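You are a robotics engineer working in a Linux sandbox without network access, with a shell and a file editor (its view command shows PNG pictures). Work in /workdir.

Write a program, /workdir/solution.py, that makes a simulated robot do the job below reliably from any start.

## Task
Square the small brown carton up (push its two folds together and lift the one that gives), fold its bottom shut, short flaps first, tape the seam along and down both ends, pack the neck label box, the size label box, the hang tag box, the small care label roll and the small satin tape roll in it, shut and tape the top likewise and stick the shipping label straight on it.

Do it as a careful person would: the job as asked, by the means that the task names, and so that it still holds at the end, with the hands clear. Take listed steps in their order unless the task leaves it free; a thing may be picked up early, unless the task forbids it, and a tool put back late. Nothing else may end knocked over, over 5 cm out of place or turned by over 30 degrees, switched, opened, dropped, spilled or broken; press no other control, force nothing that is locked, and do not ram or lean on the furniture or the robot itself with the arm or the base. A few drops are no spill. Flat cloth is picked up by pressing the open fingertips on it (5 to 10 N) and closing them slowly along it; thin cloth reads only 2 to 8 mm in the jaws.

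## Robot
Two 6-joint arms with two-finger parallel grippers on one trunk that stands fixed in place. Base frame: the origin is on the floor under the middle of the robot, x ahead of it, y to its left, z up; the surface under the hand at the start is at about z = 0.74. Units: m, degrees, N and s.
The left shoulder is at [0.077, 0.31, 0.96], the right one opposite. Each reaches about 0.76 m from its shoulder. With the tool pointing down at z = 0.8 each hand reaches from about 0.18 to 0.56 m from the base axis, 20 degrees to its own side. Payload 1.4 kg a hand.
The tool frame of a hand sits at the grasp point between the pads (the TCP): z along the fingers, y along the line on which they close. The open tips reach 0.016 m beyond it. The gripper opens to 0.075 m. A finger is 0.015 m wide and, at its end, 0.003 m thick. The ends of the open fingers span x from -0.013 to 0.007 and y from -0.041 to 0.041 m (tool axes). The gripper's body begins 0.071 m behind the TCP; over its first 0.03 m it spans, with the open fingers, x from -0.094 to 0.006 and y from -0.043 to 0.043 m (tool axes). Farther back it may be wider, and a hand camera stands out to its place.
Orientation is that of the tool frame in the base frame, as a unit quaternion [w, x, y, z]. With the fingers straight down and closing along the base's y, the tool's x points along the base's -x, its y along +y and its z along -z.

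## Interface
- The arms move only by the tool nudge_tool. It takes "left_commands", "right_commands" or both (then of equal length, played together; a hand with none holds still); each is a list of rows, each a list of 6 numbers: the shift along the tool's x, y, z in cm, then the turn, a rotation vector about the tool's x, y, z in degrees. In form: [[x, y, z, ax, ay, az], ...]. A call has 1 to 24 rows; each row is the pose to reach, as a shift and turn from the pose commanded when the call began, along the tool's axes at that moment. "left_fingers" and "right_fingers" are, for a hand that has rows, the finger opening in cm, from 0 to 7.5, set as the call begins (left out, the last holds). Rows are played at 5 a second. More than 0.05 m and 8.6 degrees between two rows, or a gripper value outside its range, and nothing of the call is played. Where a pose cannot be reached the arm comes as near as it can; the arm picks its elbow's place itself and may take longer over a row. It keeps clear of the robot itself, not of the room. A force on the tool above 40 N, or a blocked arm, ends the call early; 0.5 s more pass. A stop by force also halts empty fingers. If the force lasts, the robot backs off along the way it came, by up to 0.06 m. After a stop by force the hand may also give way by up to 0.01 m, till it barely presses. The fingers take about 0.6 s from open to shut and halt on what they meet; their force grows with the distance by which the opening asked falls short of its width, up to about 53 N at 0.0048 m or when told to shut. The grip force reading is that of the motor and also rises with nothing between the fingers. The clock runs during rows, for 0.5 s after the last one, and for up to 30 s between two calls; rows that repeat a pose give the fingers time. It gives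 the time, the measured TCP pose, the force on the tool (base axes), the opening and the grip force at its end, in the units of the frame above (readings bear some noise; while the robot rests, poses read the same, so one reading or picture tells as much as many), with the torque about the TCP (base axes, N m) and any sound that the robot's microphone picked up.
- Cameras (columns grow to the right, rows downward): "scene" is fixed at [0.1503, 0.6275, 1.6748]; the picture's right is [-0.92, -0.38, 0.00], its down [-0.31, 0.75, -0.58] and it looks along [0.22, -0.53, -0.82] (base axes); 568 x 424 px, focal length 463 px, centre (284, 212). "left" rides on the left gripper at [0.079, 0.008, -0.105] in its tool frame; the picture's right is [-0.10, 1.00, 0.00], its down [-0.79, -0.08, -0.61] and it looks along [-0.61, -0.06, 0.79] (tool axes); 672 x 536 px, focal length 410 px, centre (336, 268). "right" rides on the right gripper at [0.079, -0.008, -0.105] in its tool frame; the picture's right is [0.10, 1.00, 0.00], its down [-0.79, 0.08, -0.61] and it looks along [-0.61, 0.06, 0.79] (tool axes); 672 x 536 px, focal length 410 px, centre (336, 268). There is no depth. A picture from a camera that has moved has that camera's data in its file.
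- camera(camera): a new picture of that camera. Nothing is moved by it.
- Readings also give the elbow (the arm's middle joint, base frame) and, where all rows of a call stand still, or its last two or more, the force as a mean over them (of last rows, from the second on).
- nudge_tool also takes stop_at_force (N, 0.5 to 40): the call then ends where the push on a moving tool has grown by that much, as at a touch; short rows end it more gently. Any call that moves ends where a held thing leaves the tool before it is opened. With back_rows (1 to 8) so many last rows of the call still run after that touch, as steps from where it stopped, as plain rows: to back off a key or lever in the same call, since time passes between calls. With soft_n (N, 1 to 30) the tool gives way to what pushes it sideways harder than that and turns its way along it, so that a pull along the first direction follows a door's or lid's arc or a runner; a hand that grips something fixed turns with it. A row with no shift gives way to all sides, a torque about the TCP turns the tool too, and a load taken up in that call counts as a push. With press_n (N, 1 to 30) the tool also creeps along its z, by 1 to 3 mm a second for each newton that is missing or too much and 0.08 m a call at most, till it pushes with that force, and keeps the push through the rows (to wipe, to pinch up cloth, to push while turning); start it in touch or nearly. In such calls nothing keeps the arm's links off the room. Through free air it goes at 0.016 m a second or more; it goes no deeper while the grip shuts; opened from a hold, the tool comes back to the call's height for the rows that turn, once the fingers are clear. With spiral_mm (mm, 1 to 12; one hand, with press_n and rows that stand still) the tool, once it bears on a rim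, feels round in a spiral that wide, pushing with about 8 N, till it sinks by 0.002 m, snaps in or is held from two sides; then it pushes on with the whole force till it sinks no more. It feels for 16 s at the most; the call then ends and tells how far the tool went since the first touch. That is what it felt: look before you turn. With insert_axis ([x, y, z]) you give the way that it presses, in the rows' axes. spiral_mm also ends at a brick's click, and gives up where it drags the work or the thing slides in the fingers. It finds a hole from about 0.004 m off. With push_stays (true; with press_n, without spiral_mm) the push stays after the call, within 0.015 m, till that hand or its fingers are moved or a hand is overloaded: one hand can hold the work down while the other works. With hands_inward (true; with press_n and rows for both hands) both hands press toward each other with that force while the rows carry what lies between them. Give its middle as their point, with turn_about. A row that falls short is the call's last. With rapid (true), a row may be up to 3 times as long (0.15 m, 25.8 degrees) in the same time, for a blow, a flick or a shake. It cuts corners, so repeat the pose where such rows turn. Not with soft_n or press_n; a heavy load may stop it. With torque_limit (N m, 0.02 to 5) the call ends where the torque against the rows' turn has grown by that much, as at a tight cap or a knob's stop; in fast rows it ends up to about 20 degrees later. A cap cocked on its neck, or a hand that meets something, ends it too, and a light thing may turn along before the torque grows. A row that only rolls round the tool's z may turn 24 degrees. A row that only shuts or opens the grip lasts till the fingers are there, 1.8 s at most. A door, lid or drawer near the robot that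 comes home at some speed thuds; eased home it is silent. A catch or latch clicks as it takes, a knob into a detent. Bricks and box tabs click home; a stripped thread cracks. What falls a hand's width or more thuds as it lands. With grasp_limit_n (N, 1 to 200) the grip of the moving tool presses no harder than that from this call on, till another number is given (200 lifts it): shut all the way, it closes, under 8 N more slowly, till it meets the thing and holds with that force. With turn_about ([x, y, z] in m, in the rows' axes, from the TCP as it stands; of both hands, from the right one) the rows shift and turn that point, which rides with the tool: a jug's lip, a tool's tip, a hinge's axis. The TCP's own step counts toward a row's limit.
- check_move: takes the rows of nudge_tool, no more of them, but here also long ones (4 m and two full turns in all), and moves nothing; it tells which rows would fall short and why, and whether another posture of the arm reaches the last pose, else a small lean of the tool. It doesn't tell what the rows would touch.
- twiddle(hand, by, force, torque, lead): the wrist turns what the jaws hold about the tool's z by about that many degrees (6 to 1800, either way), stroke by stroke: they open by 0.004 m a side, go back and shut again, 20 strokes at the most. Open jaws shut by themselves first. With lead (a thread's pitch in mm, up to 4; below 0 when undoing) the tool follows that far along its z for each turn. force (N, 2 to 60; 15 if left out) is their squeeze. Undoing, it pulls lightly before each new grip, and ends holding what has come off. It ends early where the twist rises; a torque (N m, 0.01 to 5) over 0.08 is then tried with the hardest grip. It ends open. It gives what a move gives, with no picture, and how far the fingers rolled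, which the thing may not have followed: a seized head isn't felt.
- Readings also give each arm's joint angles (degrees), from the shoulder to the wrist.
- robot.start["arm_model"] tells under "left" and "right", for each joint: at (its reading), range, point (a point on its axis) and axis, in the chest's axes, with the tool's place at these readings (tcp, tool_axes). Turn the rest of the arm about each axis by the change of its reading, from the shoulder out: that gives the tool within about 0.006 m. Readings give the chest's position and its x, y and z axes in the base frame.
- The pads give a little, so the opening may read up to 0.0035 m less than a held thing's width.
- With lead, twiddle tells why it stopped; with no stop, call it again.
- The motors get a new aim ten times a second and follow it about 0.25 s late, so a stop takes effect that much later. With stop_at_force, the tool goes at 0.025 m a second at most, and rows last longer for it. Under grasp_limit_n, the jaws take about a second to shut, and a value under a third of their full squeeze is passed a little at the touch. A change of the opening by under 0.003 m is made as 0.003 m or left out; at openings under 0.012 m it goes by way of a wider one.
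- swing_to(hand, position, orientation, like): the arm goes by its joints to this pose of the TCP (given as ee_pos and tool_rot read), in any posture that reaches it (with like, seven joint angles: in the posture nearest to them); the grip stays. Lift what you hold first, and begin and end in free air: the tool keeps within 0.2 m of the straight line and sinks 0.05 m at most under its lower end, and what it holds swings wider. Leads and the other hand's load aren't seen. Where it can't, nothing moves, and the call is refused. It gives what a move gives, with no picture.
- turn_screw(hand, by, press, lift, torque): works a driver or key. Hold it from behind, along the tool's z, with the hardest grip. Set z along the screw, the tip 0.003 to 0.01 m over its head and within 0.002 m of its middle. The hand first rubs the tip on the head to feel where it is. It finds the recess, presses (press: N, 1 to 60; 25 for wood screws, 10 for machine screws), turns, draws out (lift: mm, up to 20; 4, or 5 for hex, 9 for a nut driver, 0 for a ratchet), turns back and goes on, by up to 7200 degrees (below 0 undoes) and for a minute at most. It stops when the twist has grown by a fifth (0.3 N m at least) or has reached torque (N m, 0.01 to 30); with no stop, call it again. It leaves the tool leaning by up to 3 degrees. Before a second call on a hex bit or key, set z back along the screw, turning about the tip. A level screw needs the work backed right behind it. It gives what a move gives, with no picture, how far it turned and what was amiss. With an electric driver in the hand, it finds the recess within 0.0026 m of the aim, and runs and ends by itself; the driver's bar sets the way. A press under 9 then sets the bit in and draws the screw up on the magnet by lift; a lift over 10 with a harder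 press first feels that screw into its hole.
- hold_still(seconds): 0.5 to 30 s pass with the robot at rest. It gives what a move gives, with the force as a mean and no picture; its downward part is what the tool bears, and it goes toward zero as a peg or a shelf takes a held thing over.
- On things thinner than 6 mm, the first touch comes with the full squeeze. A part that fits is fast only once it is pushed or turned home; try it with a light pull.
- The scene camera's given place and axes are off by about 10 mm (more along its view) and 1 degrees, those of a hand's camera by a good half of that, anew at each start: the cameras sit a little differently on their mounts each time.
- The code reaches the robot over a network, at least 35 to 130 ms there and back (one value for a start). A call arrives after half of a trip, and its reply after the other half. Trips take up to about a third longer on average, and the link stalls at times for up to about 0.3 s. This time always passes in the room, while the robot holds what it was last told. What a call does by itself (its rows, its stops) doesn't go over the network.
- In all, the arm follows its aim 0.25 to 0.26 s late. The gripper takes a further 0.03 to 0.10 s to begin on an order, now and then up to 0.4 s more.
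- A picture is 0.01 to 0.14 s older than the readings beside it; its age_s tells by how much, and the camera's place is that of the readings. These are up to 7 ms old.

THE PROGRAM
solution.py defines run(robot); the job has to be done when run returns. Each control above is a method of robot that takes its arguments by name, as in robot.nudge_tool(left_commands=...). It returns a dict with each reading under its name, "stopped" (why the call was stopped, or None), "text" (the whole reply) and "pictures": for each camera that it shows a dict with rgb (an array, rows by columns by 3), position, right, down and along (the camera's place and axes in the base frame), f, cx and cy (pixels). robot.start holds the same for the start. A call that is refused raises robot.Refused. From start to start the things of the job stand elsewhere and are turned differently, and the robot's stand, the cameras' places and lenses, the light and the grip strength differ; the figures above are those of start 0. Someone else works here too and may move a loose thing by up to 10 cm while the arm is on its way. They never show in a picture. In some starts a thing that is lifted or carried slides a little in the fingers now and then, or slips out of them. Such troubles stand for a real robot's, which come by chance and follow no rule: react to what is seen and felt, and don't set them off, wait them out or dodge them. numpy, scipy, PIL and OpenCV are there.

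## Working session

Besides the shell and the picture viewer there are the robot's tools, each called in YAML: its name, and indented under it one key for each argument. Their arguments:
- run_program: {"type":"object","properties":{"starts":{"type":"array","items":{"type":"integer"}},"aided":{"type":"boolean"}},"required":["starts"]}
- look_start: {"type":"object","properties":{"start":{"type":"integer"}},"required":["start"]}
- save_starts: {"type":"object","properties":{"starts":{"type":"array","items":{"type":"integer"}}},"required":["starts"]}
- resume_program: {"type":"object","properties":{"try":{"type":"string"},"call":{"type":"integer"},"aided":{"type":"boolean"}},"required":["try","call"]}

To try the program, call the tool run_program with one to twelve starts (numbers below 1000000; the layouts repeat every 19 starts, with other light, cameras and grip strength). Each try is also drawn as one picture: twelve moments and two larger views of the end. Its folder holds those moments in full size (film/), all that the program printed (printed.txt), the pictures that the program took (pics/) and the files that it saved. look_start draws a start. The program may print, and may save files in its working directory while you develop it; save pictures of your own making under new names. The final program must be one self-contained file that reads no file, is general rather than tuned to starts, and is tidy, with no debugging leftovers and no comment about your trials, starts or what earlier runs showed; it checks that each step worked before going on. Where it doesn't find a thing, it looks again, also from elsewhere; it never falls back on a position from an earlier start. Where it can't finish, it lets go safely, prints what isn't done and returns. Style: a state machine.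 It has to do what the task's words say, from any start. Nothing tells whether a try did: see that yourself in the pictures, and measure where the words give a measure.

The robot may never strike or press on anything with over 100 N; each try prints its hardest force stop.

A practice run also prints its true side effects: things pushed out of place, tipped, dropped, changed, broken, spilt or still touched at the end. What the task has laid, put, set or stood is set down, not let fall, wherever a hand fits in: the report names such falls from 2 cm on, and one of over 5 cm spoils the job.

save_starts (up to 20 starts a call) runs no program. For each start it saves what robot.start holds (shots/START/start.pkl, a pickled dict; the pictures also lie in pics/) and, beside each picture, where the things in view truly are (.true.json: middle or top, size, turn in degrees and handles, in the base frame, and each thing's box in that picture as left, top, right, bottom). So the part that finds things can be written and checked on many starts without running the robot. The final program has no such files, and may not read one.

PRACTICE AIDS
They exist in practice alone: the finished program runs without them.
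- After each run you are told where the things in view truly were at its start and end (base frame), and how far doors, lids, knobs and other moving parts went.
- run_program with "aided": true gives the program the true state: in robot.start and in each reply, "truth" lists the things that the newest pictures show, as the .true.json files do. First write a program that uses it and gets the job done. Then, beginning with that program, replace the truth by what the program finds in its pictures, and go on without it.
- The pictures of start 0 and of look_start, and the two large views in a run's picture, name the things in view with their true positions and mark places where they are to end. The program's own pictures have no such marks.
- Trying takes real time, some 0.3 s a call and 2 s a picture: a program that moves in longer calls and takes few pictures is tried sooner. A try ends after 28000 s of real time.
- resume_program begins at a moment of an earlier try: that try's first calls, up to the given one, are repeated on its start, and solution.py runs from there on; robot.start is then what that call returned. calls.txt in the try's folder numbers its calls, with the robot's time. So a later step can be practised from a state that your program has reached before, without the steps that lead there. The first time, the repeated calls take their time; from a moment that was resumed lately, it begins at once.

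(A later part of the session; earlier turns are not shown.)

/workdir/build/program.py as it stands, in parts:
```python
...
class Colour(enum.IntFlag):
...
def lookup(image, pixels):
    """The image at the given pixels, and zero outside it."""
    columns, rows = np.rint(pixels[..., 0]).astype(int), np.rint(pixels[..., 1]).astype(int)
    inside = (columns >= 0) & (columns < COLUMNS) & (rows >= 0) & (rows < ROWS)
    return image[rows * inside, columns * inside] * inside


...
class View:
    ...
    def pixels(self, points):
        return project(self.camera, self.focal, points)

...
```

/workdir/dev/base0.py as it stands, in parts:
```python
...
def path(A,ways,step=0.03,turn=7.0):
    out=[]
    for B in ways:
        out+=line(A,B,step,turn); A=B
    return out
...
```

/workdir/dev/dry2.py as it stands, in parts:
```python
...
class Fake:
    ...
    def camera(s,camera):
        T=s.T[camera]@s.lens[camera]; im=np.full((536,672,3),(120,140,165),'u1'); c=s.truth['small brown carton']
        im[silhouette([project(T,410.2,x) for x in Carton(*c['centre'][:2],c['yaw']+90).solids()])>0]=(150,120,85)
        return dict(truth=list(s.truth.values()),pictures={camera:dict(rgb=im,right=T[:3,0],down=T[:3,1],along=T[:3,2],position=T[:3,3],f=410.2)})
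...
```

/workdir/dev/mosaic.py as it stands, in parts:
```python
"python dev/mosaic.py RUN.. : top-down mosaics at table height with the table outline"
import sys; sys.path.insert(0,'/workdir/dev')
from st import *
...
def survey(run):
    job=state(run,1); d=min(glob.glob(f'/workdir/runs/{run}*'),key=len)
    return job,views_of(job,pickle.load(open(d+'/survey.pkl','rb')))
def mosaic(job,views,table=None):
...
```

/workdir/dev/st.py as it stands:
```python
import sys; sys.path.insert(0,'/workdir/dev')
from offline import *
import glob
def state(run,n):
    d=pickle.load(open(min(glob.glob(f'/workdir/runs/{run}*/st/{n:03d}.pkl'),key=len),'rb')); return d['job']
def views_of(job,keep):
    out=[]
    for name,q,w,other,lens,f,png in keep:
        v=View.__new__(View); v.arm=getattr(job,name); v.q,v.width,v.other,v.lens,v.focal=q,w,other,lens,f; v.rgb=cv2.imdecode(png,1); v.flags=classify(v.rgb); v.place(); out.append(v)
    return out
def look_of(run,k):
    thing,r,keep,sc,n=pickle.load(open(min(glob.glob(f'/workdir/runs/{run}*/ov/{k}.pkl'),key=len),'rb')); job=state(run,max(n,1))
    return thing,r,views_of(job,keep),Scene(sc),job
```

View /workdir/tmp/m.png

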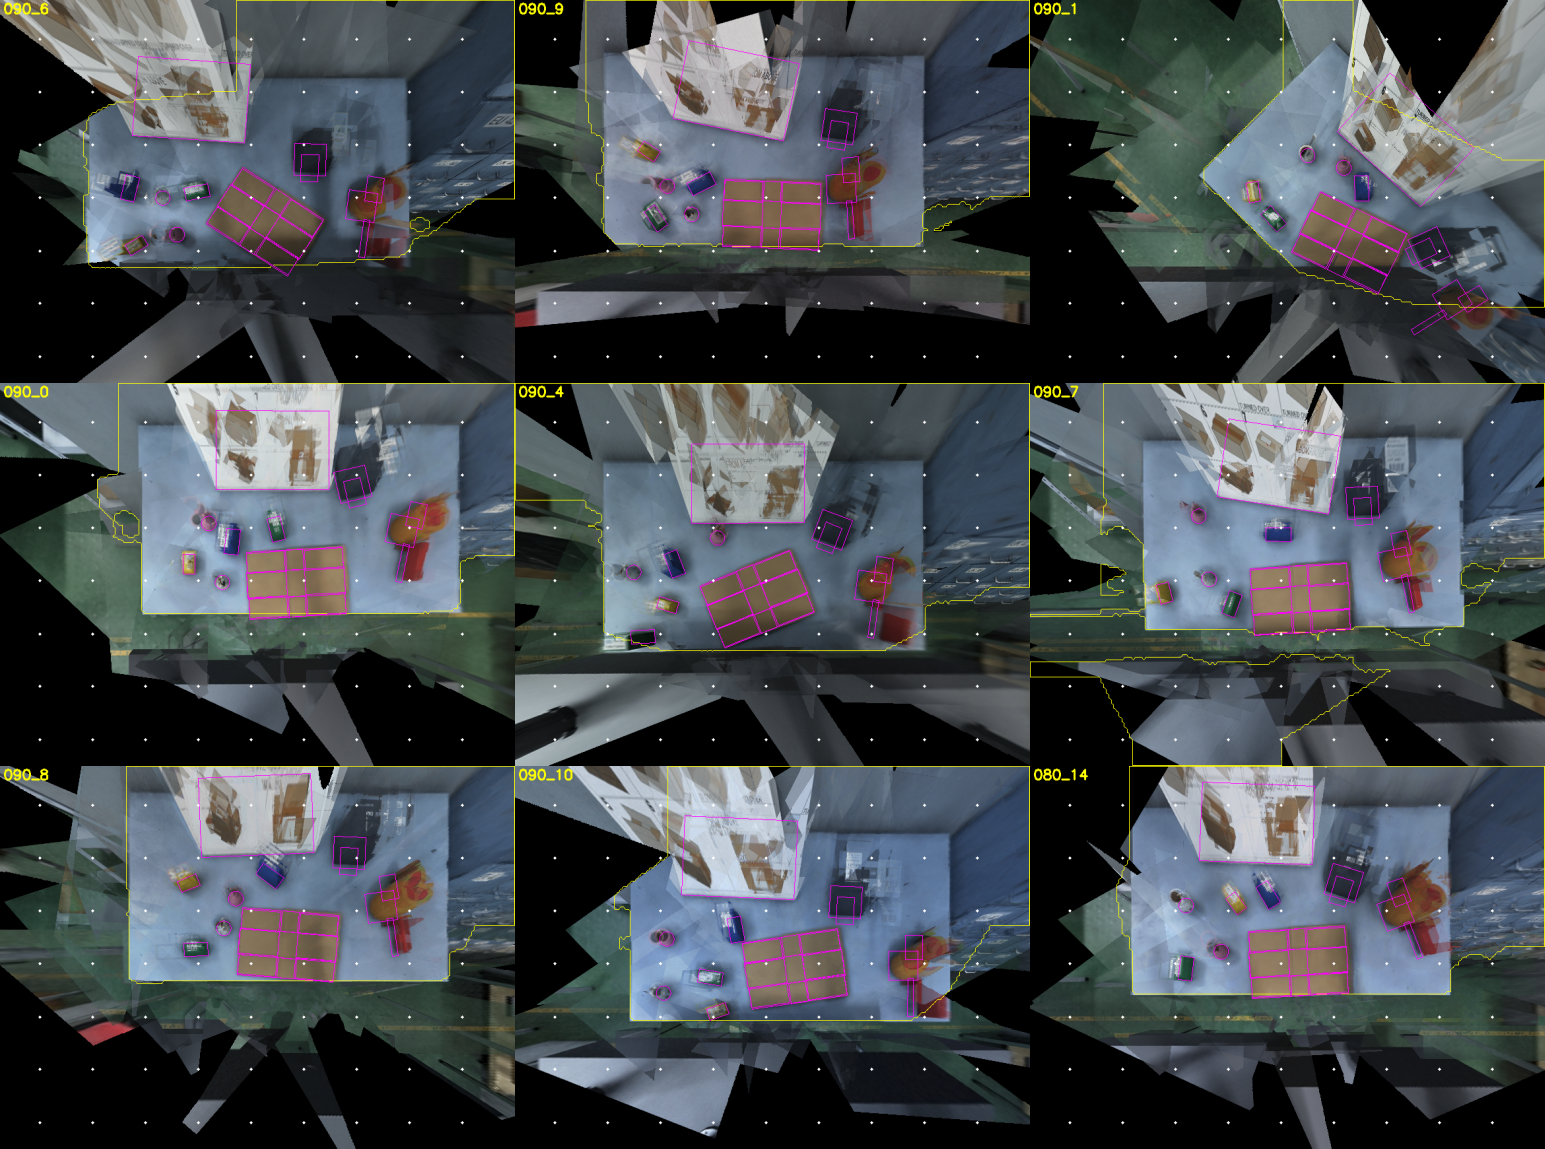

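```bash
cd /workdir && cat dev/dry2.py | head -40; grep -n "def box_gaps" -A14 src/a_geometry.py; grep -n "def block" -A8 src/a_geometry.py; grep -n "table\b\|Table\|UNSEEN\|FIXTURES" src/*.py | grep -v '"""' | cut -c1-170; for k in $(seq 0 18); do ls -d runs/0{76,77,80,90}_start$k 2>/dev/null | tail -1; done | tr '\n' ' '
```

```text
"""python dev/dry2.py FILE K : runs FILE on an ideal fake robot with the layout of start K (blank pictures unless rendered)."""
import sys,os,runpy,pickle,glob,json; sys.path.insert(0,'/workdir/build')
from program import *
def things(k):
    seen={}
    for f in glob.glob(f'/workdir/shots/{k}/pics/*.true.json'):
        d=json.load(open(f))
        for t in (d if isinstance(d,list) else d.get('things',d)): seen[t['name']]=t
    return seen
class Fake:
    class Refused(Exception): pass
    def __init__(s,k):
        st=pickle.load(open(f'/workdir/shots/{k}/start.pkl','rb')); s.t=0; s.truth=things(k); s.rig=None; s.arm={h:Arm(h) for h in ('left','right')}; s.calls=0
        s.T={h:a.nominal(np.delete(np.array(st[h+'_joint angles']),2)) for h,a in s.arm.items()}; s.w=dict(left=.075,right=.075)
        s.lens={h:inverse(s.T[h])@camera_pose(st['pictures'][h]) for h in s.T}; s.start={**s.reply(),'pictures':st['pictures']}
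    def reply(s):
        r=dict(time_s=round(s.t,1),stopped=None,text='',truth=list(s.truth.values())); s.calls+=1
        for h,a in s.arm.items(): r.update({h+'_joint angles':np.insert(a.postures(s.T[h])[0][0],2,0),h+'_grip_width':s.w[h]})
        return r
    def nudge_tool(s,**k):
        for h in s.T:
            if h+'_commands' in k: x=k[h+'_commands'][-1]; s.T[h]=s.T[h]@pose(turned(x[3:]),np.array(x[:3])/100); n=len(k[h+'_commands'])
            if h+'_fingers' in k: s.w[h]=k[h+'_fingers']/100
        s.t+=n*.2+.6; return s.reply()
    def swing_to(s,hand,position,orientation): s.T[hand]=pose(Rotation.from_quat(np.roll(orientation,-1)).as_matrix(),position); s.t+=1; return s.reply()
    def hold_still(s,seconds): s.t+=seconds; return s.reply()
    def camera(s,camera):
        T=s.T[camera]@s.lens[camera]; im=np.full((536,672,3),(120,140,165),'u1'); c=s.truth['small brown carton']
        im[silhouette([project(T,410.2,x) for x in Carton(*c['centre'][:2],c['yaw']+90).solids()])>0]=(150,120,85)
        return dict(truth=list(s.truth.values()),pictures={camera:dict(rgb=im,right=T[:3,0],down=T[:3,1],along=T[:3,2],position=T[:3,3],f=410.2)})
if __name__=='__main__':
    f=os.path.abspath(sys.argv[1]); os.makedirs('/workdir/tmp/dry',exist_ok=True); os.chdir('/workdir/tmp/dry')
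    R=Fake(int(sys.argv[2])); runpy.run_path(f)['run'](R); print('dry ok, t=',R.t,R.calls)
159:def box_gaps(centres, radii, boxes):
160-    """The gap between each set of balls and each box."""
161-    gaps = []
162-    for T, half in boxes:
163-        d = np.abs((centres - T[:3, 3]) @ T[:3, :3]) - half
164-        gaps.append((np.linalg.norm(np.maximum(d, 0), axis=-1) + np.minimum(d.max(-1), 0) - radii).min(-1))
165-    return np.stack(gaps, -1)
166-
167-
168-def ball_gaps(centres, radii, others, other_radii):
169-    """The gap between each set of balls and its counterpart among the others."""
170-    squares = ((centres ** 2).sum(-1)[..., None] + (others ** 2).sum(-1)[..., None, :]
171-               - 2 * centres @ np.swapaxes(others, -1, -2))
172-    return (np.sqrt(np.maximum(squares, 0)) - radii[:, None] - other_radii).min((-1, -2))
173-
154:def block(low, high, T=np.eye(4)):
155-    low, high = vec(*low), vec(*high)
156-    return T @ pose(np.eye(3), (low + high) / 2), (high - low) / 2
157-
158-
159-def box_gaps(centres, radii, boxes):
160-    """The gap between each set of balls and each box."""
161-    gaps = []
162-    for T, half in boxes:
src/a_geometry.py:5:All places are in a world frame in which the table top is level at TABLE; both arms are calibrated
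src/c_planning.py:4:FIXTURES = [block((-0.2, -0.9, 0.64), (1.1, 0.9, TABLE)), *TRUNK]
src/c_planning.py:77:    If a table is given, what the hand holds is kept over it.
src/c_planning.py:80:    def __init__(self, arm, end, width, boxes, other, margin, table):
src/c_planning.py:82:        self.table = table if arm.held is not None else None
src/c_planning.py:83:        self.margins = margin * np.r_[1, [0.6] * len(TRUNK), [1] * len(boxes[len(FIXTURES):]), 0.6, 1, 1]
src/c_planning.py:90:        if self.table:
src/c_planning.py:92:            inside = self.table.margin(held.mean(1)) / 2
src/d_rig.py:10:        self.sounds, self.table = [], None
src/d_rig.py:97:        cares = ((0.025, self.table), (0.015, self.table), (0.006, None))
src/d_rig.py:99:            rows = self.ways(order, goals, widths, FIXTURES + boxes, care)
src/f_vision.py:14:    table = (np.abs(warm + 0.09) < 0.21) & (np.abs(leafy) < 0.1) & (light > -0.5)
src/f_vision.py:16:    if table.mean() > 0.04:
src/f_vision.py:17:        pale -= np.median(pale[table])
src/f_vision.py:18:        warm, leafy, light = (a - np.clip(np.median(a[table]), -most, most)
src/f_vision.py:158:    gaps = Body(arm, Q, OPEN).gaps(FIXTURES + boxes, other)
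src/g_fitting.py:67:        testable = outer & (found | np.all(profile[:, reach:reach + 9:4] != 0, axis=1))
src/g_fitting.py:69:        return Edges(i[found], j[found], t[found], normal[found], self.sharpened(near, normal[found]), testable.sum())
src/g_fitting.py:91:    testable: int
src/g_fitting.py:148:    return varied(thing, spreads, x), matched / (8 + sum(found.testable for found in edges))
src/g_fitting.py:186:    if (np.abs(misses(x)) < 1.5).sum() < max(50, 0.65 * edges.testable):
src/h_eyes.py:5:UNSEEN = [block((0.17, -0.9, TABLE), (1.1, 0.9, 0.87)), block((0.62, -0.9, TABLE), (1.1, 0.9, 1.1))]
src/h_eyes.py:45:class Table:
src/h_eyes.py:58:            raise Setback('the table was not seen')
src/h_eyes.py:101:                 for view in self.shoot({arm: patch(*spot) for arm, spot in zip(self.rig.arms, spots)}, UNSEEN)]
src/h_eyes.py:111:            self.seek(thing, views, self.rig.arms, UNSEEN)
src/h_eyes.py:114:        return Table(views)
src/h_eyes.py:142:        self.rig.travel({other: other.rest}, UNSEEN)
src/h_eyes.py:144:        Q, _, shown = viewpoints(arm, points, (0.27, 0.48), (38, 88), UNSEEN, at_rest(other))
src/h_eyes.py:153:            self.rig.travel({arm: chosen.pop(nearest)}, UNSEEN, rest=1)
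src/i_handling.py:25:    when the other finger stands on the table. A tube that is a little open takes the side of the finger.
src/j_layout.py:20:        self.scene, self.table = scene, rig.table
src/j_layout.py:40:                    1 + self.table.margin(np.array([carton.over(0, 0, 0) for carton in cartons])).min() / 0.04 - 3)
src/j_layout.py:136:                        self.table.margin(place.at(0.04, 0, 0)) / 0.06,
src/j_layout.py:137:                        1.5 + self.table.margin(apply(place.frame, shape)).min() / 0.06)
src/j_layout.py:175:            ease = Reach(self.left, [T]).ease(FIXTURES + walls)
src/j_layout.py:200:        self.arms, self.scene, self.table = layout.arms, layout.scene, layout.table
src/j_layout.py:238:        spots = spots[(self.table.margin(spots) > 0.03) & (taken.query(spots)[0] > 0.045)]
src/j_layout.py:243:            if fresh and taken.query(outline[:, :2])[0].min() > 0.026 and self.table.margin(outline).min() > 0.01:
src/j_layout.py:267:            return math.dist(place.place[:2], good.place[:2]) + 2 * max(0, 0.08 - self.table.margin(place.place))
src/k_job.py:143:                    if box_gaps(*arm.balls(arm.aim), self.scene.boxes() or FIXTURES).min() > 0.005:
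src/k_job.py:167:        self.rig.table = self.eyes.survey()
runs/090_start0 runs/090_start1 runs/077_start2 runs/080_start3 runs/090_start4 runs/080_start5 runs/090_start6 runs/090_start7 runs/090_start8 runs/090_start9 runs/090_start10 runs/080_start11 runs/077_start12 runs/077_start13 runs/080_start14 runs/076_start15 runs/077_start17 runs/076_start18 
```

```bash
cd /workdir && cat > tmp/tab1.py <<'E'
import sys; sys.path.insert(0,'/workdir/dev')
from mosaic import *
runs='090_0 090_1 077_2 080_3 090_4 080_5 090_6 090_7 090_8 090_9 090_10 080_11 077_12 077_13 080_14 076_15 072_16 077_17 076_18 077_1 072_1'.split()
out={}
cells = np.stack(np.meshgrid(np.arange(160), np.arange(200), 0, indexing='ij'), -1)[:, :, 0]*.01+(-.4,-1,TABLE)
for r in runs:
    job,views=survey(r.replace('_','_start'))
    def count(colour): return sum(lookup(v.has(colour), v.pixels(cells))*(((cells-v.camera[:3,3])@v.camera[:3,2])>.05) for v in views)
    out[r]=(count(Colour.TABLE),count(Colour.FLOOR),mosaic(job,views),dict(job.scene))
pickle.dump(out,open('tmp/tab.pkl','wb'))
ims=[]
for r,(t,f,_,_) in out.items():
    im=np.dstack([np.clip(t*60,0,255),np.clip(f*60,0,255),0*t]).astype('u1')[::-1,::-1].copy(); cv2.putText(im,r,(2,12),0,.4,(255,255,255),1); ims.append(im)
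cv2.imwrite('tmp/m.png',np.vstack([np.hstack(ims[i:i+7]) for i in range(0,21,7)]))
E
time python tmp/tab1.py
```

```text
Traceback (most recent call last):
  File "/workdir/tmp/tab1.py", line 9, in <module>
    out[r]=(count(Colour.TABLE),count(Colour.FLOOR),mosaic(job,views),dict(job.scene))
                                                    ~~~~~~^^^^^^^^^^^
  File "/workdir/dev/mosaic.py", line 16, in mosaic
    m=((table or job.rig.table).margin(P)>0).astype('u1'); cv2.drawContours(im,cv2.findContours(m,cv2.RETR_LIST,1)[0],-1,(255,255,0),1)
                 ^^^^^^^^^^^^^
AttributeError: 'Rig' object has no attribute 'table'

real	0m8.014s
user	0m7.069s
sys	0m1.196s
```

View /workdir/tmp/m.png

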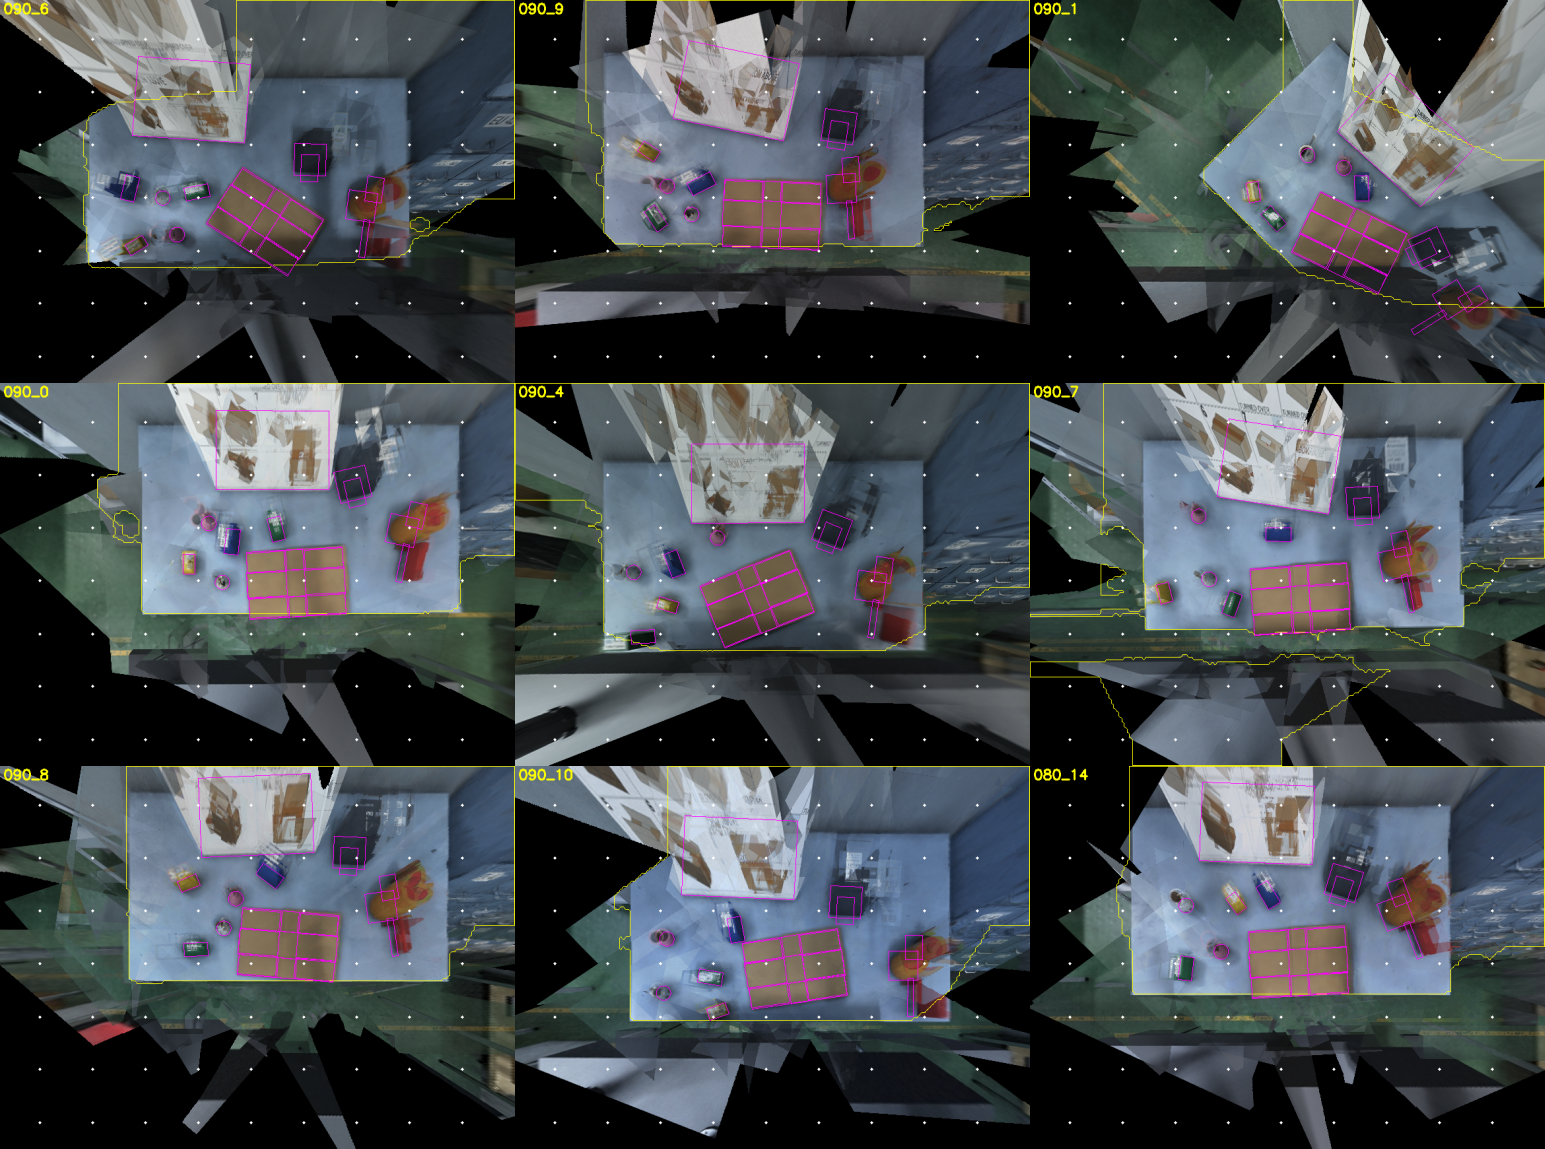

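```bash
cd /workdir; wc -l src/*.py; ls dev runs | tail -80
```

```text
   179 src/a_geometry.py
   207 src/b_arm.py
   163 src/c_planning.py
   137 src/d_rig.py
   250 src/e_models.py
   167 src/f_vision.py
   247 src/g_fitting.py
   231 src/h_eyes.py
   307 src/i_handling.py
   275 src/j_layout.py
   606 src/k_job.py
  2769 total
054_start7
055_start7
056_start7
057_start7
058_start7
059_start7
060_start1
060_start11
060_start5
060_start6
060_start8
061_start11
061_start3
061_start7
062_start7
063_start0
063_start11
063_start3
063_start7
064_start7
065_start11
066_start7
067_start11
068_start11
069_start11
070_start11
071_start11
072_start1
072_start13
072_start16
072_start4
072_start6
072_start9
073_start0
074_start0
074_start1
075_start0
076_start1
076_start10
076_start12
076_start14
076_start15
076_start17
076_start18
076_start2
077_start1
077_start12
077_start13
077_start17
077_start2
077_start4
077_start6
077_start8
078_start6
079_start6
080_start0
080_start10
080_start11
080_start14
080_start3
080_start5
080_start7
080_start9
081_start0
082_start0
083_start0
084_start0
085_start0
086_start0
087_start0
088_start0
089_start9
090_start0
090_start1
090_start10
090_start4
090_start6
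090_start7
090_start8
090_start9
```

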